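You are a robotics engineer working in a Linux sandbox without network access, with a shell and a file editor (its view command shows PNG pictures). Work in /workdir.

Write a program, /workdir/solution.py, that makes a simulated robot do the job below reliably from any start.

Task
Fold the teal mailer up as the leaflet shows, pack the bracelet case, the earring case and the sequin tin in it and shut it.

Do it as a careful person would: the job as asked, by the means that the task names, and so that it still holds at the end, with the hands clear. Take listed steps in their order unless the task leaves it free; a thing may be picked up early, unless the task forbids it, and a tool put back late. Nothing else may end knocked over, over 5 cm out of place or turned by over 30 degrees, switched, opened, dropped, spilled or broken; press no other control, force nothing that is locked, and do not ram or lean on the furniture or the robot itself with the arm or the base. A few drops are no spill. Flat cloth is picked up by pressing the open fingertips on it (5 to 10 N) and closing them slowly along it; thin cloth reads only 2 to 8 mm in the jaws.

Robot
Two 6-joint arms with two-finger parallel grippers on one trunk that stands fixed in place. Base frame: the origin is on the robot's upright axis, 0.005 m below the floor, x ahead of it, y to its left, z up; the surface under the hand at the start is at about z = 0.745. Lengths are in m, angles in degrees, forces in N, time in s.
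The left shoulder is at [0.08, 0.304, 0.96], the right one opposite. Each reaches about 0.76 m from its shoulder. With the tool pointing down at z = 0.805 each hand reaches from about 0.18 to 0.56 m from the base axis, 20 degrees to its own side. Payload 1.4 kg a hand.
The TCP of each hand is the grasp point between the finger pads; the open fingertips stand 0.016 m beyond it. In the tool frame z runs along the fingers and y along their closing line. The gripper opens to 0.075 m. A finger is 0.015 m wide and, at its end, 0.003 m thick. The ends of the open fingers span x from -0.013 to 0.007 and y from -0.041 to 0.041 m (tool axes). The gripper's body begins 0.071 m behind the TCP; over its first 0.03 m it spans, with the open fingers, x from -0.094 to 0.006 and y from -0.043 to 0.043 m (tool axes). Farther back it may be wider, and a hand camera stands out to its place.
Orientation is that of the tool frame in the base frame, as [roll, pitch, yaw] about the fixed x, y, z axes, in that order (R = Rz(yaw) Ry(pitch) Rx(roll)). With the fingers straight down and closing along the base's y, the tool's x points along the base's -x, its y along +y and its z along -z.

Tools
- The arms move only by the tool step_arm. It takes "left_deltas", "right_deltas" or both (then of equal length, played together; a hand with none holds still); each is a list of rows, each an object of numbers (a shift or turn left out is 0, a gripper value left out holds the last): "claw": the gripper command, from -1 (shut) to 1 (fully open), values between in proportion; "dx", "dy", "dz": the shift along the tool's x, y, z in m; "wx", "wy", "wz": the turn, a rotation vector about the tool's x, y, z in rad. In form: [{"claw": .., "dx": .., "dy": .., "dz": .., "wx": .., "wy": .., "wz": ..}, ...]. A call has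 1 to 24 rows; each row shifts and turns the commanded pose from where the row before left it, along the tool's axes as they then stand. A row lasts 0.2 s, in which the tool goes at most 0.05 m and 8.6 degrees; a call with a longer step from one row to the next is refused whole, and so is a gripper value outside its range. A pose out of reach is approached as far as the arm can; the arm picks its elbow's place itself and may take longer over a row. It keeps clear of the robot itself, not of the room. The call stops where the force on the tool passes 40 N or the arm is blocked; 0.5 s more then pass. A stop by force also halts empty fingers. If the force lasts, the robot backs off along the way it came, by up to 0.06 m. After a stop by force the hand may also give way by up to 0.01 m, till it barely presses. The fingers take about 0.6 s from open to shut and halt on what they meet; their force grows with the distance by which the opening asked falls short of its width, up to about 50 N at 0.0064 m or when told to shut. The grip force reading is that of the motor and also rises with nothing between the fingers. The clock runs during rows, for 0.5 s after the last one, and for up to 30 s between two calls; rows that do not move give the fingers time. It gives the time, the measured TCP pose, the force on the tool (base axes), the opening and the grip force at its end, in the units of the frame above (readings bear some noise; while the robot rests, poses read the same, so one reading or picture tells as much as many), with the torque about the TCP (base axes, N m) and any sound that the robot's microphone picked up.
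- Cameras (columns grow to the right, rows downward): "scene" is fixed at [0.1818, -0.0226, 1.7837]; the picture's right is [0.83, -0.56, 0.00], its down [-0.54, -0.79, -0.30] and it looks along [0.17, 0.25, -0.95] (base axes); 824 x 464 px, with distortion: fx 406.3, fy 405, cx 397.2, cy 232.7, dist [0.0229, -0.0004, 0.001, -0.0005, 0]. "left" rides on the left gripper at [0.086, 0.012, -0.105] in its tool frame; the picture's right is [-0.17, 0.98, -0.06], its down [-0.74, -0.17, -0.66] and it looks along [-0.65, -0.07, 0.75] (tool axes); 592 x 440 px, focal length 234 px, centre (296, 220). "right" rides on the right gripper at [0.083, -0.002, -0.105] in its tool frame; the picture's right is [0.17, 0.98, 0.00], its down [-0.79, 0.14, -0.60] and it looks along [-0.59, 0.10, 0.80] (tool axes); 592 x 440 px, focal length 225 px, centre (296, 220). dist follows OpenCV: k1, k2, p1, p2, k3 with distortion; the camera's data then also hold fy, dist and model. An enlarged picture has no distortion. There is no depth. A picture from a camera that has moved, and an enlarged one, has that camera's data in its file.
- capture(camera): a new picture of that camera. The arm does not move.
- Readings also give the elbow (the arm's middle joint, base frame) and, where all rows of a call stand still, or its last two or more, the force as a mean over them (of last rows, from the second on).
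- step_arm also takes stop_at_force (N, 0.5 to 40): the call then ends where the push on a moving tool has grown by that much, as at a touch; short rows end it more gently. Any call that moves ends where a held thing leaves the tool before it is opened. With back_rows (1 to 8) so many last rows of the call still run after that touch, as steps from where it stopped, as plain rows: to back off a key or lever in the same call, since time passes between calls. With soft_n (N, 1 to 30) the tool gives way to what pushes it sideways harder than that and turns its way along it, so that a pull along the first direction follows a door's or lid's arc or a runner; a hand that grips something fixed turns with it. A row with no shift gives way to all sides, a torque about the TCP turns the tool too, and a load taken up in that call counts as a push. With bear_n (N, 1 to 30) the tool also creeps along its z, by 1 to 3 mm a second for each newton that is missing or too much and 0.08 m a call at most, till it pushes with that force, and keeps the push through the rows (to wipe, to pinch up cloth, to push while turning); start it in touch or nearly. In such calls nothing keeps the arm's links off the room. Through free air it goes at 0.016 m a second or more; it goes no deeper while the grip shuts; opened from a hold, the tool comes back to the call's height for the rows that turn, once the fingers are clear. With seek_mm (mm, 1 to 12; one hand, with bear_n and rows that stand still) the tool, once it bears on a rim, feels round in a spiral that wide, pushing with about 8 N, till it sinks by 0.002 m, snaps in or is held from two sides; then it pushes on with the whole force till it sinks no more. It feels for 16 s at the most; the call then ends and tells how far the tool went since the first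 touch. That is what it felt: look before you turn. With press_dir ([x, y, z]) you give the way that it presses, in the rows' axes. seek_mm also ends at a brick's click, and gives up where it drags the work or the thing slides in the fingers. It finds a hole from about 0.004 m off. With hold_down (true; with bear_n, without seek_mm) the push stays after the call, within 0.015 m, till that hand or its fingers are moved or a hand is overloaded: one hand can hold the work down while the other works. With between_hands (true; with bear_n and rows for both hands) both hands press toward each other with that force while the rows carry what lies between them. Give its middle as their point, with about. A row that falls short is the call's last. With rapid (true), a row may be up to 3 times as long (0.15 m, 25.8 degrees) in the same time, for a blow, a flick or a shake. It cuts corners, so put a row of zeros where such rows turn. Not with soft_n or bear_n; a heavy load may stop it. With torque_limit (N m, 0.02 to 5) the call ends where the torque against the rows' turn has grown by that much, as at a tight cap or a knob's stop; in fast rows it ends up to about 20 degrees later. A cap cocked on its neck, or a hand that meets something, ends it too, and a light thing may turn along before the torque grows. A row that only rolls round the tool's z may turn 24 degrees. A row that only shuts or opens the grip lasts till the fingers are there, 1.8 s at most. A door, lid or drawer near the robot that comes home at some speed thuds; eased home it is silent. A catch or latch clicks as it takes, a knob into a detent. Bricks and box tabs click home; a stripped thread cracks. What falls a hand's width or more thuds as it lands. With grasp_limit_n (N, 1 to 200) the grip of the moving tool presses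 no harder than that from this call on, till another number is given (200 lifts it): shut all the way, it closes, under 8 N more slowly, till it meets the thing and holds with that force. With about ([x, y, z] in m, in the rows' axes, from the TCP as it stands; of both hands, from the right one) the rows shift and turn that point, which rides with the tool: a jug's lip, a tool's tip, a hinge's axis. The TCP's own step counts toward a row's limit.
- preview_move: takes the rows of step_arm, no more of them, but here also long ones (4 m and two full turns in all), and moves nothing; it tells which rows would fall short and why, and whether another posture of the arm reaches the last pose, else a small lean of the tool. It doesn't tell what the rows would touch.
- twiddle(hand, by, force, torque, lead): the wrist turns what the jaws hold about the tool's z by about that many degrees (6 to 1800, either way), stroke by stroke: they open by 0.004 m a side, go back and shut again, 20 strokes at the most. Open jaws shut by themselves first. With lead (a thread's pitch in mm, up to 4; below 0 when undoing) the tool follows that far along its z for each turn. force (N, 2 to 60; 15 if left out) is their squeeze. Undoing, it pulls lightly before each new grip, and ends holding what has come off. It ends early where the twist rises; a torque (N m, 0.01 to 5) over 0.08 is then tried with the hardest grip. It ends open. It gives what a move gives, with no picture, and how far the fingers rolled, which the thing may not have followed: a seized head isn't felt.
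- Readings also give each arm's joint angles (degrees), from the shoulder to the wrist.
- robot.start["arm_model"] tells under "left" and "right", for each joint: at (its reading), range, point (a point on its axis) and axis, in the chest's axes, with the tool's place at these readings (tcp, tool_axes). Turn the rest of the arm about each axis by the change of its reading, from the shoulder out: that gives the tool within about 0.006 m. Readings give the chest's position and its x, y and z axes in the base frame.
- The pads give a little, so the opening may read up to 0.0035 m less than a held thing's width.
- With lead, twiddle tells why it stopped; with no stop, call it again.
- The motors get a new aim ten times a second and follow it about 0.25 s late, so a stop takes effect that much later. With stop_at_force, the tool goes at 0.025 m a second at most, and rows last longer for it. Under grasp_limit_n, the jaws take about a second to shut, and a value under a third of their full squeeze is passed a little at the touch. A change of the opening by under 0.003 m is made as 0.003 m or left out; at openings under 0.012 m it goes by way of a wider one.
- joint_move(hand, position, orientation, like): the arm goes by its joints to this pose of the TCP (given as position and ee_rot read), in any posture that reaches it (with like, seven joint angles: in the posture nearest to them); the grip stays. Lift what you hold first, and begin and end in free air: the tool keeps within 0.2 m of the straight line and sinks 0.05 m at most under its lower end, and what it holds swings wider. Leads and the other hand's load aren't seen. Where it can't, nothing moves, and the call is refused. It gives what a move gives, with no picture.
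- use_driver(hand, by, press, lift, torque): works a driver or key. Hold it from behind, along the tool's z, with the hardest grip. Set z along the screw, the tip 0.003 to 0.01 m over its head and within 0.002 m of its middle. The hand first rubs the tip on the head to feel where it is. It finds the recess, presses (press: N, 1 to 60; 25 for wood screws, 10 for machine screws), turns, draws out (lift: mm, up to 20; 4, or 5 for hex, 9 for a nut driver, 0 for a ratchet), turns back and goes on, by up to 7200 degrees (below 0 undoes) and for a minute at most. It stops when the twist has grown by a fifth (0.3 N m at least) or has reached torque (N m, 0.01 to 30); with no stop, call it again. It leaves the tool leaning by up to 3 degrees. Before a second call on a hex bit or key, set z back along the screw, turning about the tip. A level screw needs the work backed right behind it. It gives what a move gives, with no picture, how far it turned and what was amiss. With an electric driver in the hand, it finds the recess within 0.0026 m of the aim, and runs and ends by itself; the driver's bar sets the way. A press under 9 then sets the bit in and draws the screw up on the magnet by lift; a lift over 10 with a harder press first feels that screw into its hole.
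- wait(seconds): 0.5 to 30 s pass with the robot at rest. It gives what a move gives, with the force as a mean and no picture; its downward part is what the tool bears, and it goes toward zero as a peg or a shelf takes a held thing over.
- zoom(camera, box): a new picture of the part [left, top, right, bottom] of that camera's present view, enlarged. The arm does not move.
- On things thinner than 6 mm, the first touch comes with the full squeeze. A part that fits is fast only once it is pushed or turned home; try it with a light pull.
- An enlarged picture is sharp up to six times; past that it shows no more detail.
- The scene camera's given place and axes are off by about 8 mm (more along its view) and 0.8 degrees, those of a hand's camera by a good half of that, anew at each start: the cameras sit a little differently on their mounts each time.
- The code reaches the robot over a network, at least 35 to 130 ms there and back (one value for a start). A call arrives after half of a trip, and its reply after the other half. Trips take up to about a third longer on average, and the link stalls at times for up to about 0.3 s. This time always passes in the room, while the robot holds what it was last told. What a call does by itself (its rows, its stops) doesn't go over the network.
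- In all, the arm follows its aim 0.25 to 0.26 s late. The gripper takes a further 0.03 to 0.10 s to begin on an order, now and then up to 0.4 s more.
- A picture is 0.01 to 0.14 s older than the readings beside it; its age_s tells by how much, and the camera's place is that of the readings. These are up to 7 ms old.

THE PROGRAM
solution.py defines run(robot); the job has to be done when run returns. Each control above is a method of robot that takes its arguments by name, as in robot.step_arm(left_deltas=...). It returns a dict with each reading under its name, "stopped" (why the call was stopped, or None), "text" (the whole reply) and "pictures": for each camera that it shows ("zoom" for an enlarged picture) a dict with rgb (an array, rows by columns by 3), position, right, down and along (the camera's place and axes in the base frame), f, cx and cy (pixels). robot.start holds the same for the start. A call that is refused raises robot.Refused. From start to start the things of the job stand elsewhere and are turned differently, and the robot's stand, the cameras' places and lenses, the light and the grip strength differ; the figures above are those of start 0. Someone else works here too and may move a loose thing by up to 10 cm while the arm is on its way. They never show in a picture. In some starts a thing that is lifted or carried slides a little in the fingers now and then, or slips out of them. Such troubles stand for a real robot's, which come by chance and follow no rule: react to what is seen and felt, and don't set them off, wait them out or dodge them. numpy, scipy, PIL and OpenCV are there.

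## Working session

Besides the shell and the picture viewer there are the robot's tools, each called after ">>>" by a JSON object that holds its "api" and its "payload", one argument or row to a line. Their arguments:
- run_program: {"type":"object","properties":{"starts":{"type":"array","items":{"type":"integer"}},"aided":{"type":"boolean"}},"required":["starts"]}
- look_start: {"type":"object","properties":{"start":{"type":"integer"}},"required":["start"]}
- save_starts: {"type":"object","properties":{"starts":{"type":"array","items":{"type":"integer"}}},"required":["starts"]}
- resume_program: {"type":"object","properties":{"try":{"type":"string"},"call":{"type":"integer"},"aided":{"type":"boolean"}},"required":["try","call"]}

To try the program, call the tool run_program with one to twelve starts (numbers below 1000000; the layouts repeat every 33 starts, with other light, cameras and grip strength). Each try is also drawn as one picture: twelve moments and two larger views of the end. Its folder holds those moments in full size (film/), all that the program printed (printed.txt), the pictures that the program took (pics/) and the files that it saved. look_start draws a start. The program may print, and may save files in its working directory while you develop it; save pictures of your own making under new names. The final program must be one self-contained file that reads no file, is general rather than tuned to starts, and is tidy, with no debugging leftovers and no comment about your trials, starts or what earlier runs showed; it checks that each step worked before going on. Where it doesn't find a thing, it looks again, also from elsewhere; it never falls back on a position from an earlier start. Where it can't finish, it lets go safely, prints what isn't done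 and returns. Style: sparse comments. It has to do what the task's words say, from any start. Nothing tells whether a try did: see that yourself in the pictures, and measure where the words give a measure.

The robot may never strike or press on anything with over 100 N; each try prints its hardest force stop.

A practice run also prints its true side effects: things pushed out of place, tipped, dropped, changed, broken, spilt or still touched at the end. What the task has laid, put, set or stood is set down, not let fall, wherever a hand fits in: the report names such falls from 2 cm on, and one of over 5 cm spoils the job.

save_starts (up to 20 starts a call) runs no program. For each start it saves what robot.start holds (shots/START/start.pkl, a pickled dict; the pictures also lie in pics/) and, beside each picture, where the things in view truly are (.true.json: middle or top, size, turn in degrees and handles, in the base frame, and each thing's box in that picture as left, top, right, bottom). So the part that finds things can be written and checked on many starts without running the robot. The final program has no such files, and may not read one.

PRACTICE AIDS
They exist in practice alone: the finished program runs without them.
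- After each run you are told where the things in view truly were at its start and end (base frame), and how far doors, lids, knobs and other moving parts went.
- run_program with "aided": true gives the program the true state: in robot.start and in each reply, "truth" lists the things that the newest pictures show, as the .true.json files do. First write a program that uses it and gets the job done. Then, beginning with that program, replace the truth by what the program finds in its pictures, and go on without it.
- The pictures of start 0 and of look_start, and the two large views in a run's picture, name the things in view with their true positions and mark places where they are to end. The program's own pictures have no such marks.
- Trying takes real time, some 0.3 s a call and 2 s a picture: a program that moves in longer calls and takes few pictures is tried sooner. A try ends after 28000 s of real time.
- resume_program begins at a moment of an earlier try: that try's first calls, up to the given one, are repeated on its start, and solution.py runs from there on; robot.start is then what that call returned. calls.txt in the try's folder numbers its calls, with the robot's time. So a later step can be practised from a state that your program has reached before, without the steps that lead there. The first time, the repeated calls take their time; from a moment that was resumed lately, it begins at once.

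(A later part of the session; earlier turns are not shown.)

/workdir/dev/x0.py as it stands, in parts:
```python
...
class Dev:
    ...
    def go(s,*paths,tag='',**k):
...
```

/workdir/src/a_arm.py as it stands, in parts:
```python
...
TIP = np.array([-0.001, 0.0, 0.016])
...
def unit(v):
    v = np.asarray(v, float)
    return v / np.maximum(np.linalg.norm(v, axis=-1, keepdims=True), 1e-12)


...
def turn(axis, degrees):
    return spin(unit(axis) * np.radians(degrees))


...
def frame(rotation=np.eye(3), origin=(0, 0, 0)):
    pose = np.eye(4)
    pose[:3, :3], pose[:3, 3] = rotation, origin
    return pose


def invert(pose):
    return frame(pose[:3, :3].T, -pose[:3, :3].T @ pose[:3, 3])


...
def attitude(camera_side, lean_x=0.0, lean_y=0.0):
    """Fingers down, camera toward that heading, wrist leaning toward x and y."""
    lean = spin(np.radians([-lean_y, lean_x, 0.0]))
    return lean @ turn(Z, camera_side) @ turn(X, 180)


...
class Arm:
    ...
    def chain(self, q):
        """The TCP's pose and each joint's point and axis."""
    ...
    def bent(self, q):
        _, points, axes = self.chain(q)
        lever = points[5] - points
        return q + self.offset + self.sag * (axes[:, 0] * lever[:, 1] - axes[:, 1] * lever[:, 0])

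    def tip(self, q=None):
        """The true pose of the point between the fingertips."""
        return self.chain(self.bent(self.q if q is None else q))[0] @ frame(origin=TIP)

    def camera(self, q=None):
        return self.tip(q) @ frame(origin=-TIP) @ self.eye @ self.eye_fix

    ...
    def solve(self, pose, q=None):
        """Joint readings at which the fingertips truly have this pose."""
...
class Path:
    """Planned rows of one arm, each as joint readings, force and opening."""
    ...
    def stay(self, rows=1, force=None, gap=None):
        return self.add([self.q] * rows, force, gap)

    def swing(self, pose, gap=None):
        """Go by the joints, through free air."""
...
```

```bash
cd /workdir && cat dev/x0.py && cat solution.py && cat dev/dry.py && cat dev/devkit.py && cat dev/last.sh && cat dev/vis.py
```

```text
import sys;sys.path.insert(0,'/workdir/dev')
exec(open('/workdir/src/a_arm.py').read())
from devkit import *
import vis
def calibrate(b,M):
    obs=[]
    for a in b.arms.values(): b.settle(a)
    park={h:frame(attitude(180),[.3,s*.3,.97]) for h,s in(('left',1),('right',-1))}
    park['right'][1,3]=-.22;park['left'][1,3]=.42
    b.play(Path(b.right).swing(park['right']))
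    for h in HANDS:
        a=b.arms[h];c=carry(M,[0.08 if h=='right' else 0,0,0]);az=a.bearing(c)
        for roll,lx,ly,dr,dz in((-80,-10,0,0,.1),(-30,-30,20,.04,.13),(0,0,0,-.02,.08),(30,-25,-20,.08,.12),(80,-15,0,0,.1)):
            for back in np.arange(0,.3,.02):
                try:p=Path(a).swing(frame(turn(Z,az)@attitude(180+roll,lx,ly),c+turn(Z,az)@[dr-back,0,dz]));break
                except OutOfReach:pass
            b.play(p);pic=b.robot.capture(camera=h)['pictures'][h]
            R,t,n,e,sd,_=vis.fitcam(pic,carry(M,vis.P3+[0,0,.0016]),vis.N3@M[:3,:3].T);obs.append((a,a.q.copy(),frame(R,t),sd,pic))
        b.play(Path(a).swing(park[h]))
    def res(x):
        G=M@frame(turn(Z,np.degrees(x[3])),x[:3])@invert(M);o=[]
        for i,h in enumerate(HANDS):
            y=x[4+i*12:16+i*12];a=b.arms[h];a.offset=y[:6].copy();a.eye_fix=frame(spin(y[9:]),y[6:9])
        for a,q,T,sd,_ in obs:
            T=G@T@invert(a.eye);C=a.camera(q)@invert(a.eye)
            o.append(np.r_[(C[:3,3]-T[:3,3])*1e3,np.degrees(rotvec(C[:3,:3]@T[:3,:3].T))]/np.r_[np.hypot(sd[:3]*300,.6),np.hypot(sd[3:]*20,.18)])
        return np.r_[np.ravel(o),x/np.r_[[.0005]*3,.003,([.015]*4+[.04]*2+[.003]*3+[.005]*3)*2]]
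    r=least_squares(res,np.zeros(28),x_scale=.01,loss='soft_l1');log('cal rms',res(r.x)[:60].reshape(-1,6).std(0),r.x[:4]*1e3)
    for a in b.arms.values():log(a.name,np.degrees(a.offset),a.eye[:3,:3]@a.eye_fix[:3,3]*1e3)
    pickle.dump([(a.name,q,T,sd,pic) for a,q,T,sd,pic in obs],open('calobs.pkl','wb'))
def truepose(rb):
    T=rb.truth;c=np.array(T['teal mailer']['centre'])-[0,0,.001]
    return frame(turn(Z,T['teal mailer']['yaw']),c)
class Dev:
    def __init__(s,robot,ck=None,at=None):
        if ck:
            n,s.b,s.M,s.cam=pickle.load(open('/workdir/runs/'+ck,'rb'));s.b.robot=s.rb=Spy(robot,at or n)
            if at and robot.start:
                s.b.note(robot.start)
                for a in s.b.arms.values():s.b.settle(a);a.gap=robot.start[a.name+'_finger_gap']
        else:
            s.rb=Spy(robot);s.b=Body(s.rb);s.M=truepose(s.rb);s.cam=robot.start['pictures']['scene'];T=s.rb.truth
            s.M[:3,:3]=turn(Z,heading(np.array(T['teal mailer right wall top']['centre'])-T['teal mailer left outer wall']['centre']))
            calibrate(s.b,s.M);s.save('cal')
        s.L,s.R=s.b.left,s.b.right;s.rec=[]
    def save(s,tag):
        s.b.robot=None;s.b.heard='';pickle.dump((s.rb.n,s.b,s.M,s.cam),open(tag+'.pkl','wb'));s.b.robot=s.rb;log('SAVED',tag,s.rb.n)
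    def P(s,u,v,z,*att): return s.M@frame(attitude(*att) if np.ndim(att[0])==0 else att[0],np.array([u,v,z])*MM)
    def go(s,*paths,tag='',**k):
        try:s.b.play(*paths,**k)
        except Trouble as e:
            log('TROUBLE',e)
            for a in s.b.arms.values():s.b.settle(a)
        for p in paths:
            a=p.arm;r=s.b.reply;I=invert(s.M)
            s.rec.append((tag,a.name,a.q,a.goal,a.command,a.force,r[a.name+'_force'],r[a.name+'_wrist_torque']))
            if tag:log(f'#{s.rb.n}',tag,a.name[0],'want',(I@a.tip(a.goal))[:3,3]*1e3,'is',(I@a.tip())[:3,3]*1e3,'F',I[:3,:3]@r[a.name+'_force'],"g",round(r[a.name+"_finger_gap"]*1e3,1),r.get(a.name+"_finger_force"))
    def pic(s,h): return s.rb.capture(camera=h)
    def scene(s,p=(0,30,40),h=.2):
        cam=s.cam;d=carry(s.M,np.array(p)*MM)-cam['position'];z=d@cam['along'];x=d@cam['right']/z*cam['f']+cam['cx'];y=d@cam['down']/z*cam['f']+cam['cy'];h=h/z*cam['f']
        return s.rb.zoom(camera='scene',box=[max(0,int(x-h)),max(0,int(y-h)),min(824,int(x+h)),min(464,int(y+h))])
    def tipzoom(s,a,y=0,h=30):
        pic=s.b.arms[a.name];C=a.eye;d=carry(invert(C),TIP+[0,y,0]);x,y=d[:2]/d[2]*238+[296,220]
        return s.rb.zoom(camera=a.name,box=[int(x-h*1.33),int(y-h),int(x+h*1.33),int(y+h)])
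    def track(s):
        t=s.rb.truth.get('teal mailer')
        if t:s.M[:2,3]=t['centre'][:2];s.M[:3,:3]=turn(Z,t['yaw'])
    def nudge(s,a,vec,rows=2,tag='',gap=None,**k):
        v=s.M[:3,:3]@vec*MM/rows
        s.b.note(s.rb.step_arm(**{a.name+'_deltas':[a.row(frame(origin=v)@a.command,a.gap if gap is None else gap) for _ in range(rows)]},**k))
        I=invert(s.M);p=(I@a.tip())[:3,3]*1e3
        if tag:log(f'#{s.rb.n}',tag,a.name[0],'is',p,'F',I[:3,:3]@s.b.reply[a.name+'_force'])
        return p
    def angle(s,n): return s.rb.truth.get('teal mailer '+n,{'now':0})['now']
    def F(s,*f): return s.M[:3,:3]@f
    def hold(s,a,u,v,att,gap=.06,f=16,tag='hold',z=40):
        s.go(Path(a).swing(s.P(u,v,z,*att),gap=gap).line(s.P(u,v,10,*att),.01).line(s.P(u,v,2,*att),.003).stay(1).stay(4,force=(0,0,-f)),tag=tag)
    def finger(s,u,v,z,att,gap,toward):
        T=s.P(u,v,z,*att);y=T[:3,1]*np.sign(T[:3,1]@s.F(*toward));T[:3,3]+=y*gap/2;return T
import sys;sys.path.insert(0,'/workdir/dev')
from x0 import *
def run(robot):
    d=Dev(robot,'010_start22/cal.pkl',135);L,R,F=d.L,d.R,d.F
    d.pic('left');d.track()
    U=-55;g=.06
    P=lambda v,z,ly=-22:d.finger(U,v,z,(180,-8,ly),g,Y)
    d.go(Path(L).swing(P(-135,60),gap=g))
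    d.hold(R,80,25,(0,27,0),.06,24)
    d.go(Path(L).line(P(-135,7),.01).line(P(-111,7),.005),tag='under');d.pic('left')
    def A(a):
        r=np.radians(a)
        if a<68:return P(-61.5-60*np.cos(r)+7,60*np.sin(r)-17)
        return P(-61.5-45*np.cos(r),45*np.sin(r))
    now=25;L.bias=np.zeros(6)
    def to(a,tag=''):
        d.go(Path(L).line(A(a),rows=2),tag=tag);L.bias=np.clip(L.bias+.8*(L.goal-L.q),-.2,.2)
    try:
      for top in(75,105,135,165):
        for a in np.arange(now,top+1,10):to(a)
        to(top,'arc %d'%top);d.pic('left');log(np.degrees(L.bias));d.track()
        now=top//20*10-5
        for a in np.arange(top,now-1,-10):
            to(a)
            if a==top-20:d.pic('left');log(np.degrees(L.bias),d.b.reply.get('left_finger_force'))
        L.bias*=0;to(now);d.pic('left');d.track()
      d.rb.wait(seconds=30);d.pic('left')
    finally:pickle.dump((d.rec,d.b.arms),open('rec.pkl','wb'))
import sys,os,runpy,numpy as np
os.makedirs('/tmp/dry',exist_ok=True);os.chdir('/tmp/dry');sys.path.insert(0,'/workdir/dev')
import x0
class Fake:
    class Refused(Exception):pass
    start={}
    def __getattr__(s,k):
        def f(**a):
            r={'text':'time_s','stopped':None,'pictures':{}}
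            for h in('left','right'):r.update({h+'_force':np.zeros(3),h+'_wrist_torque':np.zeros(3),h+'_finger_gap':0.002})
            return r
        return f
play=x0.Body.play
def p2(s,*p,**k):
    play(s,*p,**k)
    for a in s.arms.values():a.q=a.goal
x0.Body.play=p2
if len(sys.argv)>1:
    def tr(s):s.M[:2,3]=[float(a) for a in sys.argv[1:3]];s.M[:3,:3]=x0.turn(x0.Z,float(sys.argv[3]))
    x0.Dev.track=tr
runpy.run_path('/workdir/solution.py')['run'](Fake());print('dry ok')
import pickle,numpy as np,time
np.set_printoptions(suppress=True,precision=1,linewidth=220)
LOG=open('log.txt','w')
def log(*a): print(*a,file=LOG);LOG.flush()
SHORT={'front wall':'F','back wall':'B','lid':'L','tuck flap':'T'}
for s in('left','right'):
    for k,v in {'front ear':'fe','back ear':'be','outer wall':'o','wall top':'t','inner wall':'i','lid wing':'w'}.items():SHORT[s+' '+k]=s[0].upper()+v
def truthline(tr):
    o=[]
    for t in tr:
        n=t['name']
        if n=='teal mailer':o.insert(0,f"{t['centre']} y{t['yaw']} t{t['tilt']}")
        elif n[12:] in SHORT and abs(t.get('now',0))>.5:o.append(f"{SHORT[n[12:]]}={t['now']:.0f}")
    return ' '.join(o[:1]+sorted(o[1:]))
class Spy:
    """Counts calls, keeps replies and logs what is unusual."""
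    def __init__(s,robot,n=0):s._r=robot;s.start=robot.start;s.Refused=robot.Refused;s.n=n;s.truth={};s.calls=[];s.t=0;s._tr(robot.start)
    def _tr(s,r):
        for t in r.get('truth') or []:s.truth[t['name']]=t
    def __getattr__(s,k):
        f=getattr(s._r,k)
        def g(**a):
            try:r=f(**a)
            except s.Refused as e:log('   REFUSED',k,str(e)[:200]);raise
            s.n+=1;s._tr(r);s.t=r.get('time_s',s.t);s.last=r
            if k in('capture','zoom'):
                if r.get('truth'):log(f'  #{s.n} {k} {a["camera"]} TRUE',truthline(r['truth']))
            else:
                x=[l for l in r['text'].split('\n') if not l.startswith(('time_s','left_','right_','chest','left joints allow','right joints allow','stops so far'))]
                if x:log(f'  #{s.n} !!',' | '.join(x)[:300])
            return r
        return g
#!/bin/bash
# usage: last.sh [skip pics] [count] [cols] [width]
cd /workdir; D=$(ls -d runs/*/ | tail -1); echo $D; cut -c1-220 ${D}log.txt | sed 's/ gap 0.0$//' | awk -v s="${FROM:-0}" 'NR>s'; tail -5 ${D}printed.txt; tail -1 ${D}calls.txt
if [ -n "$1" ]; then python3 dev/mont.py dev/a.png ${3:-4} ${4:-400} $(ls ${D}pics/*.png | tail -n +$(($1+1)) | head -${2:-12}); fi
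import numpy as np,cv2
from scipy.spatial.transform import Rotation as Ro
from scipy.optimize import least_squares
HALF=[(0,-114),(5,-115.3),(9,-119.5),(10.3,-124.5),(95.5,-124.5),(95.5,-122.5),(128.5,-120.5),(153,-107),(153,-69),(149,-65),(96,-65),(96,-62.8),(162.7,-62.8),(162.7,-59),(168,-58.7),(230,-56),
 (230,56),(168,58.7),(162.7,59),(162.7,62.8),(96,62.8),(96,65),(149,65),(153,69),(153,107),(128.5,120.5),(95.5,122.5),(95.5,124.5),(88,125),(88,127),(96,128.5),(105,133),(113,139),(123,149.5),(141,177.5),(141,218),(88,236.5),(88,243.9),(82.5,243.9),(82.5,276),(81.3,284),(77,291.5),(69,297.7),(59,300),(0,300)]
OUT=np.array(HALF+[(-u,v) for u,v in HALF[-2:0:-1]])/1000
def samples(poly,step=0.005,minlen=0.006):
    P=[];T=[]
    for a,b in zip(poly,np.roll(poly,-1,0)):
        L=np.linalg.norm(b-a)
        if L<minlen:continue
        n=max(1,int(L/step))
        for i in range(n):P.append(a+(b-a)*(i+.5)/n);T.append((b-a)/L)
    return np.array(P),np.array(T)
P2,T2=samples(OUT)
k=~((np.abs(P2[:,0])<0.155)&(np.abs(np.abs(P2[:,1])-0.064)<0.003))&~((np.abs(P2[:,0])>0.229)&(np.abs(np.abs(P2[:,1])-0.0325)<0.014))&~((np.abs(P2[:,0])<0.1)&(np.abs(P2[:,1]-0.125)<0.005))
P3=np.c_[P2[k],np.zeros(k.sum())];N3=np.c_[T2[k,1],-T2[k,0],np.zeros(k.sum())]
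def campose(p): return Ro.from_matrix(np.c_[p['right'],p['down'],p['along']]).as_matrix(),np.array(p['position'],float)
def proj(p,R,t,X):
    d=(X-t)@R;z=np.maximum(d[...,2],1e-3);x=d[...,0]/z;y=d[...,1]/z
    if p.get('dist') is not None:
        k1,k2,p1,p2,k3=p['dist'];r2=x*x+y*y;k=1+r2*(k1+r2*(k2+r2*k3));x,y=x*k+2*p1*x*y+p2*(r2+2*x*x),y*k+p1*(r2+2*y*y)+2*p2*x*y
    return np.stack([x*p['f']+p['cx']-.5,y*p.get('fy',p['f'])+p['cy']-.5],-1)
def edges(p,a,n,L):
    im=p['rgb'].astype('f4');s=np.arange(-L-5,L+5.01,0.5)
    xy=(a[:,None]+s[None,:,None]*n[:,None]).astype('f4')
    c=cv2.remap(im,xy[...,0],xy[...,1],cv2.INTER_LINEAR,borderValue=0)
    te=(c[...,1]-c[...,0]);tn=te/(c[...,1]+c[...,0]+20);br=c.max(-1)
    m=len(s);i=np.arange(10,m-10)
    g=te[:,i-2]+te[:,i-1]-te[:,i+1]-te[:,i+2]
    ok=(tn[:,i-6]>0.12)&(tn[:,i+8]<tn[:,i-6]-0.12)&(br[:,i+9]>0.62*br[:,i-6])
    sc=g*ok*(1-0.4*np.abs(s[i])/L)
    j=sc.argmax(1);r=np.arange(len(a));good=(sc[r,j]>8)&(j>0)&(j<len(i)-1)
    j=np.clip(j,1,len(i)-2);y0,y1,y2=g[r,j-1],g[r,j],g[r,j+1]
    return s[i][j]+0.5*np.clip(0.5*(y0-y2)/np.minimum(y0-2*y1+y2,-1e-3),-1,1),good
def fitcam(p,X,N,Ls=(30,20,10,5,3)):
    R0,t0=campose(p);x=np.zeros(6)
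    f=lambda x,X:proj(p,Ro.from_rotvec(x[3:]).as_matrix()@R0,t0+x[:3],X)
    T=np.cross([0,0,1],N)
    for L in Ls:
        a=f(x,X);t=f(x,X+T*1e-3)-a;n=np.c_[t[:,1],-t[:,0]];n/=np.linalg.norm(n,axis=1)[:,None]+1e-9;n*=np.sign(((f(x,X+N*1e-3)-a)*n).sum(1))[:,None]
        d,g=edges(p,a,n,L);b=a+d[:,None]*n
        r=least_squares(lambda x:np.r_[((f(x,X[g])-b[g])*n[g]).sum(1),x[:3]/0.05*L/10,x[3:]/0.3*L/10],x,loss='cauchy',f_scale=L/5,x_scale=0.01);x=r.x
    C=np.linalg.inv(r.jac.T@r.jac)
    return Ro.from_rotvec(x[3:]).as_matrix()@R0,t0+x[:3],g.sum(),np.median(np.abs(r.fun)),np.sqrt(np.diag(C)),(g,r.fun[:-6])
```

View /workdir/start0/pics/000_scene.png

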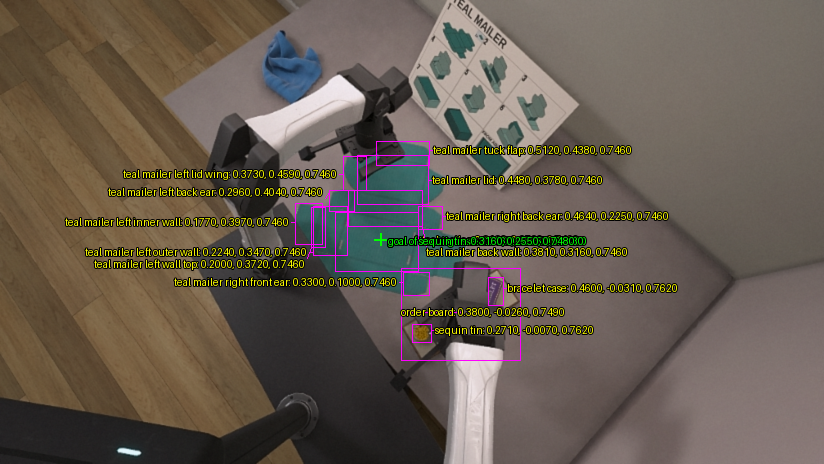

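```bash
cd /workdir && ls runs runs/026* runs/026*/film runs/004*/pics runs/007*/pics runs/008*/pics && cat shots/12/pics/*scene*.true.json | head -c 6000
```

```text
runs:
003_start3
004_start3
005_start12
005_start15
006_start12
007_start12
008_start32
009_start22
010_start22
011_start22
012_start22
013_start22
014_start22
015_start22
016_start22
017_start22
018_start22
019_start22
020_start22
021_start22
022_start22
023_start22
024_start22
025_start22
026_start22

runs/004_start3/pics:
000_left.json
000_left.png
000_right.json
000_right.png
000_scene.json
000_scene.png
058_zoom.json
058_zoom.png
059_zoom.json
059_zoom.png
062_zoom.json
062_zoom.png
066_zoom.json
066_zoom.png
067_zoom.json
067_zoom.png
070_zoom.json
070_zoom.png

runs/007_start12/pics:
000_left.json
000_left.png
000_right.json
000_right.png
000_scene.json
000_scene.png
010_zoom.json
010_zoom.png
011_right.json
011_right.png
013_right.json
013_right.png
015_right.json
015_right.png
018_right.json
018_right.png
020_right.json
020_right.png
022_right.json
022_right.png
024_zoom.json
024_zoom.png
026_right.json
026_right.png
030_zoom.json
030_zoom.png
032_right.json
032_right.png
036_zoom.json
036_zoom.png
038_right.json
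038_right.png
042_zoom.json
042_zoom.png
044_right.json
044_right.png
048_zoom.json
048_zoom.png
050_right.json
050_right.png
054_right.json
054_right.png

runs/008_start32/pics:
000_left.json
000_left.png
000_right.json
000_right.png
000_scene.json
000_scene.png
010_zoom.json
010_zoom.png
012_right.json
012_right.png
014_right.json
014_right.png
017_right.json
017_right.png
019_right.json
019_right.png
021_right.json
021_right.png
023_right.json
023_right.png
026_right.json
026_right.png
034_right.json
034_right.png
037_right.json
037_right.png
041_right.json
041_right.png
044_right.json
044_right.png
048_right.json
048_right.png
051_right.json
051_right.png
056_right.json
056_right.png
058_right.json
058_right.png
063_right.json
063_right.png
065_right.json
065_right.png
069_right.json
069_right.png

runs/026_start22:
calls.txt
film
film.png
log.txt
pics
printed.txt
rec.pkl
solution.py

runs/026_start22/film:
00_232s.png
01_246s.png
02_246s.png
03_260s.png
04_274s.png
05_289s.png
06_289s.png
07_305s.png
08_322s.png
09_360s.png
10_360s.png
11_360s.png
{"time_s": 0.0, "things": [{"name": "teal mailer", "centre": [0.4, 0.095, 0.742], "size": [0.196, 0.123, 0.003], "yaw": -98.0, "tilt": 0, "foot_top_z": [0.741, 0.744], "box": [338, 258, 421, 330]}, {"name": "bracelet case", "centre": [0.498, -0.207, 0.758], "size": [0.1, 0.04, 0.017], "yaw": 96.0, "tilt": 0, "foot_top_z": [0.75, 0.767], "box": [398, 122, 430, 167]}, {"name": "teal mailer inside", "top": [0.404, 0.094, 0.744], "size": [0.152, 0.096], "yaw": -98.0}, {"name": "earring case", "centre": [0.388, -0.193, 0.758], "size": [0.05, 0.05, 0.017], "yaw": 134.0, "tilt": 0, "foot_top_z": [0.75, 0.767], "box": [441, 156, 468, 183]}, {"name": "sequin tin", "centre": [0.317, -0.218, 0.758], "size": [0.044, 0.044, 0.017], "yaw":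 -92.0, "tilt": 0, "foot_top_z": [0.75, 0.767], "box": [477, 164, 497, 185]}, {"name": "teal mailer front wall", "centre": [0.308, 0.107, 0.742], "moves": "turns", "axis": [0.14, 0.99, 0.0], "pivot": [0.339, 0.103, 0.742], "now": 0.0, "shut_open": [90.0, 0.0], "box": [385, 280, 439, 347]}, {"name": "teal mailer left front ear", "centre": [0.326, 0.228, 0.742], "handles": [[0.333, 0.249, 0.742]], "moves": "turns", "axis": [0.99, -0.14, 0.0], "pivot": [0.32, 0.201, 0.742], "now": -0.0, "shut_open": [90.0, 0.0], "box": [371, 330, 408, 364]}, {"name": "teal mailer right front ear", "centre": [0.293, -0.014, 0.742], "handles": [[0.294, -0.037, 0.742]], "moves": "turns", "axis": [-0.99, 0.14, 0.0], "pivot": [0.294, 0.013, 0.742], "now": -0.0, "shut_open": [90.0, 0.0], "box": [447, 240, 469, 270]}, {"name": "teal mailer left outer wall", "centre": [0.418, 0.223, 0.742], "moves": "turns", "axis": [0.99, -0.14, 0.0], "pivot": [0.413, 0.192, 0.742], "now": 0.0, "shut_open": [90.0, 0.0], "box": [318, 296, 384, 355]}, {"name": "teal mailer right outer wall", "centre": [0.383, -0.034, 0.742], "moves": "turns", "axis": [-0.99, 0.14, 0.0], "pivot": [0.387, -0.003, 0.742], "now": 0.0, "shut_open": [90.0, 0.0], "box": [432, 221, 455, 248]}, {"name": "teal mailer back wall", "centre": [0.492, 0.082, 0.742], "moves": "turns", "axis": [-0.14, -0.99, 0.0], "pivot": [0.461, 0.086, 0.742], "now": -0.0, "shut_open": [90.0, 0.0], "box": [315, 216, 373, 295]}, {"name": "teal mailer left wall top", "centre": [0.422, 0.258, 0.742], "moves": "turns", "axis": [0.99, -0.14, 0.0], "pivot": [0.422, 0.254, 0.742], "now": 0.0, "shut_open": [90.0, 0.0], "box": [319, 320, 364, 356]}, {"name": "teal mailer right wall top", "centre": [0.378, -0.069, 0.742], "moves": "turns", "axis": [-0.99, 0.14, 0.0], "pivot":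 [0.378, -0.065, 0.742], "now": 0.0, "shut_open": [90.0, 0.0], "box": [429, 215, 455, 234]}, {"name": "teal mailer right inner wall", "centre": [0.373, -0.103, 0.742], "handles": [[0.37, -0.126, 0.742]], "moves": "turns", "axis": [-0.99, 0.14, 0.0], "pivot": [0.377, -0.072, 0.742], "now": 0.0, "shut_open": [90.0, 0.0], "box": [419, 185, 469, 233]}, {"name": "order board", "centre": [0.418, -0.208, 0.745], "size": [0.1, 0.29, 0.009], "yaw": -89.0, "tilt": 0, "foot_top_z": [0.741, 0.75], "box": [379, 119, 511, 206]}, {"name": "teal mailer left inner wall", "centre": [0.427, 0.292, 0.742], "handles": [[0.43, 0.315, 0.742]], "moves": "turns", "axis": [0.99, -0.14, 0.0], "pivot": [0.423, 0.261, 0.742], "now": 0.0, "shut_open": [90.0, 0.0], "box": [301, 323, 363, 380]}]}
```

```bash
cd /workdir && python3 -c "import mujoco" ; pip list 2>/dev/null | head -40; cat dev/top.py; python3 dev/top.py; which gcc g++ cc
```

```text
import pickle,json,numpy as np,cv2
S=0.0042
xs=np.arange(.92,0.0,-S);ys=np.arange(0.72,-0.5,-S)
P=np.stack(np.broadcast_arrays(xs[:,None],ys[None,:],0.742),-1)
T=[]
for s in range(33):
    j=pickle.load(open(f'shots/{s}/start.pkl','rb'))['pictures']['scene']
    d=P-j['position'];z=d@j['along'];x=(d@j['right'])/z;y=(d@j['down'])/z
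    r2=x*x+y*y;k=1+j['dist'][0]*r2+j['dist'][1]*r2*r2
    w=cv2.remap(j['rgb'][...,::-1],(x*k*j['f']+j['cx']).astype('f4'),(y*k*j['fy']+j['cy']).astype('f4'),cv2.INTER_LINEAR).copy()
    for y0 in(.3,-.3): cv2.circle(w,(int((ys[0]-y0)/S),int((xs[0]-.06)/S)),int(.53/S),(0,255,255),1)
    cv2.putText(w,str(s),(3,15),0,0.5,(0,255,255));T.append(w)
    t={}
    for c in ['scene','left','right']:
        for q in json.load(open(f'shots/{s}/pics/000_{c}.true.json'))['things']: t[q['name']]=q
    m,b=t['teal mailer'],t.get('order board');a=np.radians(m['yaw']);R=np.array([[np.cos(a),np.sin(a)],[-np.sin(a),np.cos(a)]])
    print(s,m['centre'][:2],int(m['yaw']),b and (b['centre'][:2],int(b['yaw']),(R@np.subtract(b['centre'],m['centre'])[:2]*1e3).astype(int).tolist()),end=' | ' if s%2==0 else '\n')
T+=[T[0]*0]*3
cv2.imwrite('dev/a.png',np.vstack([np.hstack(T[i*6:i*6+6]) for i in range(6)]))
0 [0.313, 0.252] -47 ([0.38, -0.026], -93, [249, -140]) | 1 [0.364, 0.125] -90 ([0.367, -0.101], 96, [226, 2])
2 [0.468, 0.107] -176 ([0.377, -0.287], -145, [118, 386]) | 3 [0.441, 0.228] -104 ([0.485, -0.15], -96, [356, 134])
4 [0.431, 0.388] -49 None | 5 [0.438, 0.118] -114 ([0.381, -0.24], -98, [350, 93])
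6 [0.407, 0.087] -100 ([0.384, -0.146], 69, [233, 17]) | 7 [0.391, 0.213] -75 ([0.486, -0.13], -105, [355, 2])
8 [0.342, 0.377] -92 ([0.366, -0.101], -84, [476, 40]) | 9 [0.413, -0.024] -92 ([0.423, -0.313], -124, [288, 20])
10 [0.418, 0.217] -80 None | 11 [0.358, 0.213] -69 ([0.338, -0.119], -131, [302, -137])
12 [0.4, 0.095] -98 ([0.418, -0.208], -89, [297, 59]) | 13 [0.471, 0.214] -88 ([0.581, -0.158], 113, [375, 96])
14 [0.332, 0.359] -117 ([0.385, -0.107], -10, [391, 258]) | 15 [0.419, 0.093] -77 ([0.428, -0.231], -96, [317, -64])
16 [0.466, -0.009] -64 ([0.499, -0.336], 58, [308, -113]) | 17 [0.414, -0.06] -80 None
18 [0.359, 0.254] -87 None | 19 [0.329, 0.14] -123 ([0.422, -0.151], -89, [193, 236])
20 [0.462, 0.245] -101 ([0.426, -0.067], 100, [313, 24]) | 21 [0.422, 0.095] -71 ([0.515, -0.137], 99, [249, 12])
22 [0.428, 0.252] -101 ([0.484, -0.077], -92, [312, 117]) | 23 [0.469, 0.121] -75 ([0.459, -0.277], -100, [381, -112])
24 [0.458, 0.162] -68 ([0.485, -0.16], 58, [308, -95]) | 25 [0.413, 0.279] -125 ([0.478, -0.032], -96, [217, 231])
26 [0.327, 0.155] -90 ([0.419, -0.226], 73, [381, 91]) | 27 [0.375, 0.022] -96 ([0.372, -0.324], -126, [344, 33])
28 [0.316, 0.206] -80 None | 29 [0.358, 0.162] -54 ([0.44, -0.116], -91, [273, -97])
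30 [0.297, 0.36] -70 ([0.478, -0.023], 107, [421, 39]) | 31 [0.403, 0.079] -108 ([0.376, -0.254], -123, [325, 77])
32 [0.434, -0.034] -84 ([0.436, -0.33], 94, [294, -28]) | which: no gcc in (/usr/local/sbin:/usr/local/bin:/usr/sbin:/usr/bin:/sbin:/bin)
which: no g++ in (/usr/local/sbin:/usr/local/bin:/usr/sbin:/usr/bin:/sbin:/bin)
which: no cc in (/usr/local/sbin:/usr/local/bin:/usr/sbin:/usr/bin:/sbin:/bin)
```

View /workdir/dev/a.png

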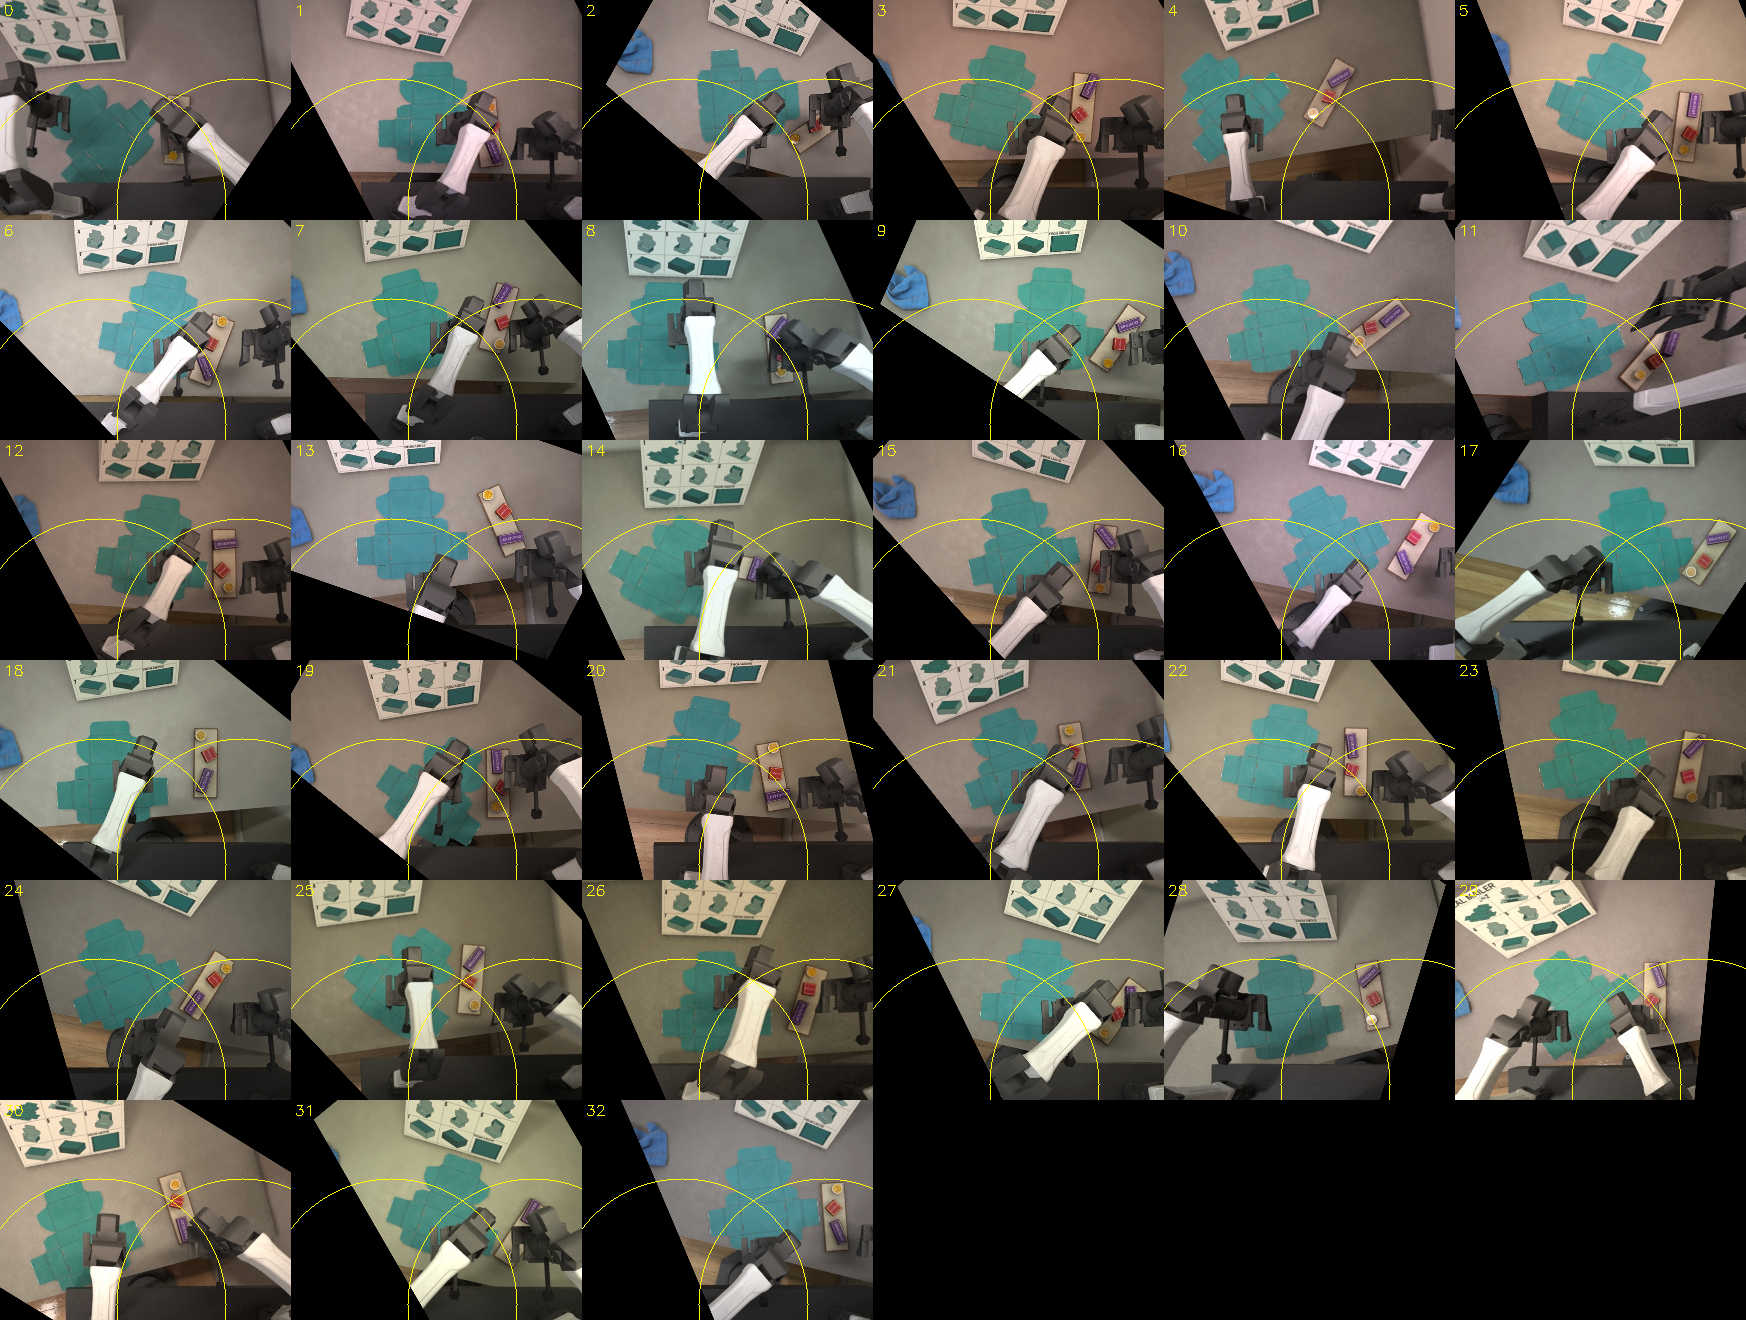

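```bash
cd /workdir && cat > dev/an7.py <<'E'
import json,numpy as np
for s in range(33):
    t={}
    for c in ['scene','left','right']:
        for q in json.load(open(f'shots/{s}/pics/000_{c}.true.json'))['things']: t[q['name']]=q
    m=t['teal mailer'];a=np.radians(m['yaw']);R=np.array([[np.cos(a),np.sin(a)],[-np.sin(a),np.cos(a)]])
    f=lambda n:(R@np.subtract(t[n]['centre'],m['centre'])[:2]*1e3).astype(int).tolist()+[round((t[n]['centre'][2]-m['centre'][2])*1e3)] if n in t else None
    print(s,m['size'],m['centre'][2],f('teal mailer left inner wall'),f('teal mailer right inner wall'),f('teal mailer tuck flap'),[(k[12:],v['now']) for k,v in t.items() if abs(v.get('now',0))>0.5],[k for k in t if not k.startswith('teal') and k not in('order board','bracelet case','earring case','sequin tin')])
E
python3 dev/an7.py
```

```text
0 [0.196, 0.123, 0.003] 0.746 [-198, 0, 0] None [0, 272, 0] [] []
1 [0.196, 0.123, 0.003] 0.744 None [199, -1, 0] None [] []
2 [0.196, 0.123, 0.003] 0.748 None [198, 0, 0] [-1, 271, 0] [] []
3 [0.196, 0.123, 0.003] 0.747 None [199, 1, 0] None [] []
4 [0.196, 0.123, 0.003] 0.744 [-199, -1, 0] [199, 1, 0] None [] []
5 [0.196, 0.123, 0.003] 0.737 None [199, 0, 0] None [] []
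6 [0.196, 0.123, 0.003] 0.748 None [199, -1, 0] None [] []
7 [0.196, 0.123, 0.003] 0.735 None [199, 0, 0] None [] []
8 [0.196, 0.123, 0.003] 0.739 None [199, 1, 0] None [] []
9 [0.196, 0.123, 0.003] 0.743 [-199, 0, 0] [199, 0, 0] None [] []
10 [0.196, 0.123, 0.003] 0.735 [-198, 0, 0] [198, 0, 0] None [] []
11 [0.196, 0.123, 0.003] 0.738 None [198, 0, 0] None [] []
12 [0.196, 0.123, 0.003] 0.742 [-198, 0, 0] [199, 0, 0] None [] []
13 [0.196, 0.123, 0.003] 0.741 None [199, 1, 0] None [] []
14 [0.196, 0.123, 0.003] 0.739 None [199, 0, 0] None [] []
15 [0.196, 0.123, 0.003] 0.743 [-199, 1, 0] [198, 0, 0] None [] []
16 [0.196, 0.123, 0.003] 0.738 [-199, 0, 0] [199, 0, 0] None [] []
17 [0.196, 0.123, 0.003] 0.736 [-198, 0, 0] None None [] []
18 [0.196, 0.123, 0.003] 0.745 None [199, -1, 0] None [] []
19 [0.196, 0.123, 0.003] 0.735 None [198, 0, 0] None [] []
20 [0.196, 0.123, 0.003] 0.741 [-199, 0, 0] [198, 0, 0] None [] []
21 [0.196, 0.123, 0.003] 0.734 [-198, 1, 0] [199, -1, 0] None [] []
22 [0.196, 0.123, 0.003] 0.741 None [198, 1, 0] None [] []
23 [0.196, 0.123, 0.003] 0.746 [-199, 1, 0] [199, -1, 0] None [] []
24 [0.196, 0.123, 0.003] 0.741 [-199, -1, 0] [199, 1, 0] None [] []
25 [0.196, 0.123, 0.003] 0.748 None [199, -2, 0] None [] []
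26 [0.196, 0.123, 0.003] 0.741 None [199, 1, 0] None [] []
27 [0.196, 0.123, 0.003] 0.735 None [198, 1, 0] None [] []
28 [0.196, 0.123, 0.003] 0.736 None [200, 0, 0] None [] []
29 [0.196, 0.123, 0.003] 0.736 None [198, 1, 0] None [] []
30 [0.196, 0.123, 0.003] 0.745 None [198, 1, 0] None [] []
31 [0.196, 0.123, 0.003] 0.732 None [199, -1, 0] None [] []
32 [0.196, 0.123, 0.003] 0.744 [-199, -1, 0] [199, 0, 0] None [] []
```

```bash
cd /workdir && cat dev/mont.py; python3 dev/mont.py dev/a.png 3 520 shots/1/pics/000_left.png shots/6/pics/000_left.png shots/21/pics/000_left.png; python3 - <<'E'
import json
for s in (1,6,21,0,19,29):
    t={}
    for c in ['scene','left','right']:
        for q in json.load(open(f'/workdir/shots/{s}/pics/000_{c}.true.json'))['things']: t[q['name']]=q
    print(s,t['order board'],t['teal mailer']['foot_top_z'])
E
```

```text
import sys
from PIL import Image, ImageDraw
def mont(files,out,cols=3,w=None):
    ims=[Image.open(f).convert('RGB') for f in files]
    if w: ims=[i.resize((w,int(i.size[1]*w/i.size[0]))) for i in ims]
    W=max(i.size[0] for i in ims);H=max(i.size[1] for i in ims)
    M=Image.new('RGB',(W*cols,H*((len(ims)+cols-1)//cols)))
    for k,i in enumerate(ims):
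        ImageDraw.Draw(i).text((3,3),files[k].split('/')[-1],fill='yellow')
        M.paste(i,(W*(k%cols),H*(k//cols)))
    M.save(out);print(M.size)
if __name__=='__main__':
    mont(sys.argv[4:],sys.argv[1],int(sys.argv[2]),int(sys.argv[3]) or None)
(1560, 386)
1 {'name': 'order board', 'centre': [0.367, -0.101, 0.748], 'size': [0.1, 0.29, 0.009], 'yaw': 96.0, 'tilt': 0, 'foot_top_z': [0.743, 0.753], 'box': [244, 44, 325, 223]} [0.743, 0.746]
6 {'name': 'order board', 'centre': [0.384, -0.146, 0.752], 'size': [0.1, 0.29, 0.009], 'yaw': 69.0, 'tilt': 1, 'foot_top_z': [0.746, 0.757], 'box': [261, 72, 372, 232]} [0.746, 0.749]
21 {'name': 'order board', 'centre': [0.515, -0.137, 0.738], 'size': [0.1, 0.29, 0.009], 'yaw': 99.0, 'tilt': 1, 'foot_top_z': [0.733, 0.743], 'box': [287, 115, 364, 273]} [0.733, 0.736]
0 {'name': 'order board', 'centre': [0.38, -0.026, 0.749], 'size': [0.1, 0.29, 0.009], 'yaw': -93.0, 'tilt': 0, 'foot_top_z': [0.745, 0.754], 'box': [243, 84, 339, 248]} [0.745, 0.748]
19 {'name': 'order board', 'centre': [0.422, -0.151, 0.738], 'size': [0.1, 0.29, 0.009], 'yaw': -89.0, 'tilt': 0, 'foot_top_z': [0.733, 0.742], 'box': [236, 48, 326, 246]} [0.733, 0.736]
29 {'name': 'order board', 'centre': [0.44, -0.116, 0.739], 'size': [0.1, 0.29, 0.009], 'yaw': -91.0, 'tilt': 0, 'foot_top_z': [0.735, 0.744], 'box': [268, 88, 352, 252]} [0.735, 0.738]
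```

View /workdir/dev/a.png

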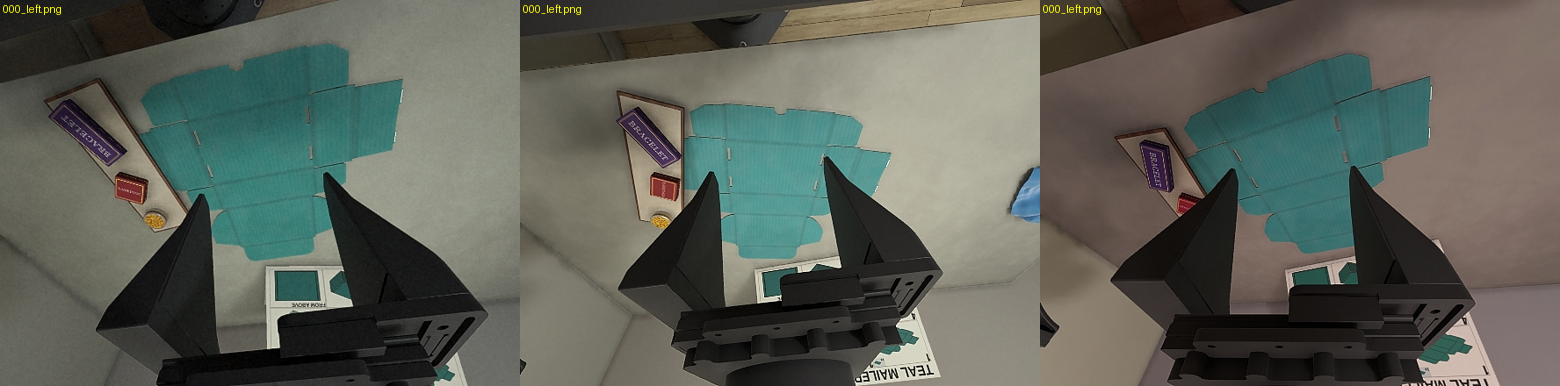

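```bash
cd /workdir
cat > solution.py <<'E'
import sys;sys.path.insert(0,'/workdir/dev')
from x0 import *
def run(robot):
    d=Dev(robot);L,R,F=d.L,d.R,d.F
    d.go(Path(L).swing(frame(attitude(180),[.3,.42,.97])))
    target=np.array([.36,.16,.95]);eye=np.array([.36,-.17,.98])
    best=None
    for roll in range(0,360,15):
        z=unit(target-eye);x=turn(z,roll)@unit(np.cross(z,Z));C=frame(np.c_[x,np.cross(z,x),z],eye)
        T=C@invert(R.eye)@frame(origin=TIP)
        try:q=R.solve(T)
        except OutOfReach:continue
        m=np.min(np.r_[q-R.limits[:,0],R.limits[:,1]-q])
        if T[2,3]>.8 and (best is None or m>best[0]):best=(m,T)
    d.go(Path(R).swing(best[1]));obs=[]
    for side,gap in((180,.075),(135,.075),(90,.075),(90,0),(225,0),(255,0)):
        A=attitude(side);d.go(Path(L).swing(frame(A,[.36,.16,.82]+A[:,0]*.044),gap=gap).stay(4))
        p=d.rb.zoom(camera='right',box=[186,90,406,350])['pictures']['zoom']
        obs.append((p,R.camera(),L.tip(),L.chain(L.bent(L.q))[1:],gap))
    pickle.dump(obs,open('grip.pkl','wb'))
E
```

```text
(no output)
```

>>> {"api": "run_program", "payload": {
  "starts": [12],
  "aided": true
}}

```text
start 12: the program ran to its end; ended at 61 s after 39 calls; force stops 0; side effects: none; picture: runs/027_start12/film.png
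truly, at the start (base frame, m): teal mailer middle [0.4, 0.095, 0.742], turned -98.0 degrees; bracelet case middle [0.498, -0.207, 0.758], turned 96.0 degrees; teal mailer inside top [0.404, 0.094, 0.744], turned -98.0 degrees; earring case middle [0.388, -0.193, 0.758], turned 134.0 degrees; sequin tin middle [0.317, -0.218, 0.758], turned -92.0 degrees; teal mailer front wall middle [0.308, 0.107, 0.742], turned to 0.0 degrees (shut 90.0, open 0.0); teal mailer left front ear middle [0.326, 0.228, 0.742], turned to -0.0 degrees (shut 90.0, open 0.0); teal mailer right front ear middle [0.293, -0.014, 0.742], turned to -0.0 degrees (shut 90.0, open 0.0); teal mailer left outer wall middle [0.418, 0.223, 0.742], turned to 0.0 degrees (shut 90.0, open 0.0); teal mailer right outer wall middle [0.383, -0.034, 0.742], turned to 0.0 degrees (shut 90.0, open 0.0); teal mailer back wall middle [0.492, 0.082, 0.742], turned to -0.0 degrees (shut 90.0, open 0.0); teal mailer left wall top middle [0.422, 0.258, 0.742], turned to 0.0 degrees (shut 90.0, open 0.0); teal mailer right wall top middle [0.378, -0.069, 0.742], turned to 0.0 degrees (shut 90.0, open 0.0); teal mailer right inner wall middle [0.373, -0.103, 0.742], turned to 0.0 degrees (shut 90.0, open 0.0); order board middle [0.418, -0.208, 0.745], turned -89.0 degrees; teal mailer left inner wall middle [0.427, 0.292, 0.742], turned to 0.0 degrees (shut 90.0, open 0.0)
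truly, at the end (base frame, m): teal mailer middle [0.4, 0.095, 0.742], turned -98.0 degrees; bracelet case middle [0.498, -0.207, 0.758], turned 96.0 degrees; teal mailer inside top [0.404, 0.094, 0.744], turned -98.0 degrees; earring case middle [0.388, -0.193, 0.758], turned 134.0 degrees; sequin tin middle [0.317, -0.218, 0.758], turned -92.0 degrees; teal mailer front wall middle [0.308, 0.107, 0.742], turned to 0.0 degrees (shut 90.0, open 0.0); teal mailer left front ear middle [0.326, 0.228, 0.742], turned to -0.0 degrees (shut 90.0, open 0.0); teal mailer left outer wall middle [0.418, 0.223, 0.742], turned to 0.0 degrees (shut 90.0, open 0.0); teal mailer back wall middle [0.492, 0.082, 0.742], turned to -0.0 degrees (shut 90.0, open 0.0); teal mailer right front ear middle [0.293, -0.014, 0.742], turned to -0.0 degrees (shut 90.0, open 0.0); teal mailer right outer wall middle [0.383, -0.034, 0.742], turned to 0.0 degrees (shut 90.0, open 0.0); teal mailer left wall top middle [0.422, 0.258, 0.742], turned to 0.0 degrees (shut 90.0, open 0.0); teal mailer left back ear middle [0.507, 0.203, 0.742], turned to 0.0 degrees (shut 90.0, open 0.0); teal mailer right wall top middle [0.378, -0.069, 0.742], turned to 0.0 degrees (shut 90.0, open 0.0); teal mailer left inner wall middle [0.427, 0.292, 0.742], turned to 0.0 degrees (shut 90.0, open 0.0); teal mailer right back ear middle [0.474, -0.039, 0.742], turned to 0.0 degrees (shut 90.0, open 0.0)
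truly, parts that move: teal mailer front wall turns from 90 (shut) to 0 (open) degrees: 0 at the start, 0 to 0 on the way, 0 at the end; teal mailer left front ear turns from 90 (shut) to 0 (open) degrees: -0 at the start, -0 to -0 on the way, -0 at the end; teal mailer right front ear turns from 90 (shut) to 0 (open) degrees: -0 at the start, -0 to -0 on the way, -0 at the end; teal mailer left outer wall turns from 90 (shut) to 0 (open) degrees: 0 at the start, 0 to 0 on the way, 0 at the end; teal mailer right outer wall turns from 90 (shut) to 0 (open) degrees: 0 at the start, 0 to 0 on the way, 0 at the end; teal mailer back wall turns from 90 (shut) to 0 (open) degrees: -0 at the start, -0 to -0 on the way, -0 at the end; teal mailer left wall top turns from 90 (shut) to 0 (open) degrees: 0 at the start, 0 to 0 on the way, 0 at the end; teal mailer right wall top turns from 90 (shut) to 0 (open) degrees: 0 at the start, 0 to 0 on the way, 0 at the end
```

```bash
cd /workdir && dev/last.sh | tail -22 | cut -c1-150; D=$(ls -d runs/*/ | tail -1); python3 dev/mont.py dev/a.png 3 440 ${D}pics/*zoom.png
```

```text
runs/027_start12/
  #5 capture left TRUE [0.4, 0.095, 0.742] y-98.0 t0
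  #7 capture left TRUE [0.4, 0.095, 0.742] y-98.0 t0
  #9 capture left TRUE [0.4, 0.095, 0.742] y-98.0 t0
  #11 capture left TRUE [0.4, 0.095, 0.742] y-98.0 t0
  #13 capture left TRUE [0.4, 0.095, 0.742] y-98.0 t0
  #16 capture right TRUE [0.4, 0.095, 0.742] y-98.0 t0
  #18 capture right TRUE [0.4, 0.095, 0.742] y-98.0 t0
  #20 capture right TRUE [0.4, 0.095, 0.742] y-98.0 t0
  #22 capture right TRUE [0.4, 0.095, 0.742] y-98.0 t0
  #24 capture right TRUE [0.4, 0.095, 0.742] y-98.0 t0
cal rms [1.5 1.  1.1 0.6 0.9 0.8] [ 0.4 -0.9 -0.   2.2]
left [-1.5 -0.  -0.5  1.4 -2.7 -0.6] [-0.8 -2.9  3.8]
right [ 0.2 -0.  -0.3  0.2  0.3 -3.3] [-0.5 -1.2  1.7]
SAVED cal 25
  #29 zoom right TRUE [0.4, 0.095, 0.742] y-98.0 t0
  #31 zoom right TRUE [0.4, 0.095, 0.742] y-98.0 t0
  #33 zoom right TRUE [0.4, 0.095, 0.742] y-98.0 t0
  #35 zoom right TRUE [0.4, 0.095, 0.742] y-98.0 t0
  #37 zoom right TRUE [0.4, 0.095, 0.742] y-98.0 t0
  #39 zoom right TRUE [0.4, 0.095, 0.742] y-98.0 t0
39 61.4 s zoom
(1320, 654)
```

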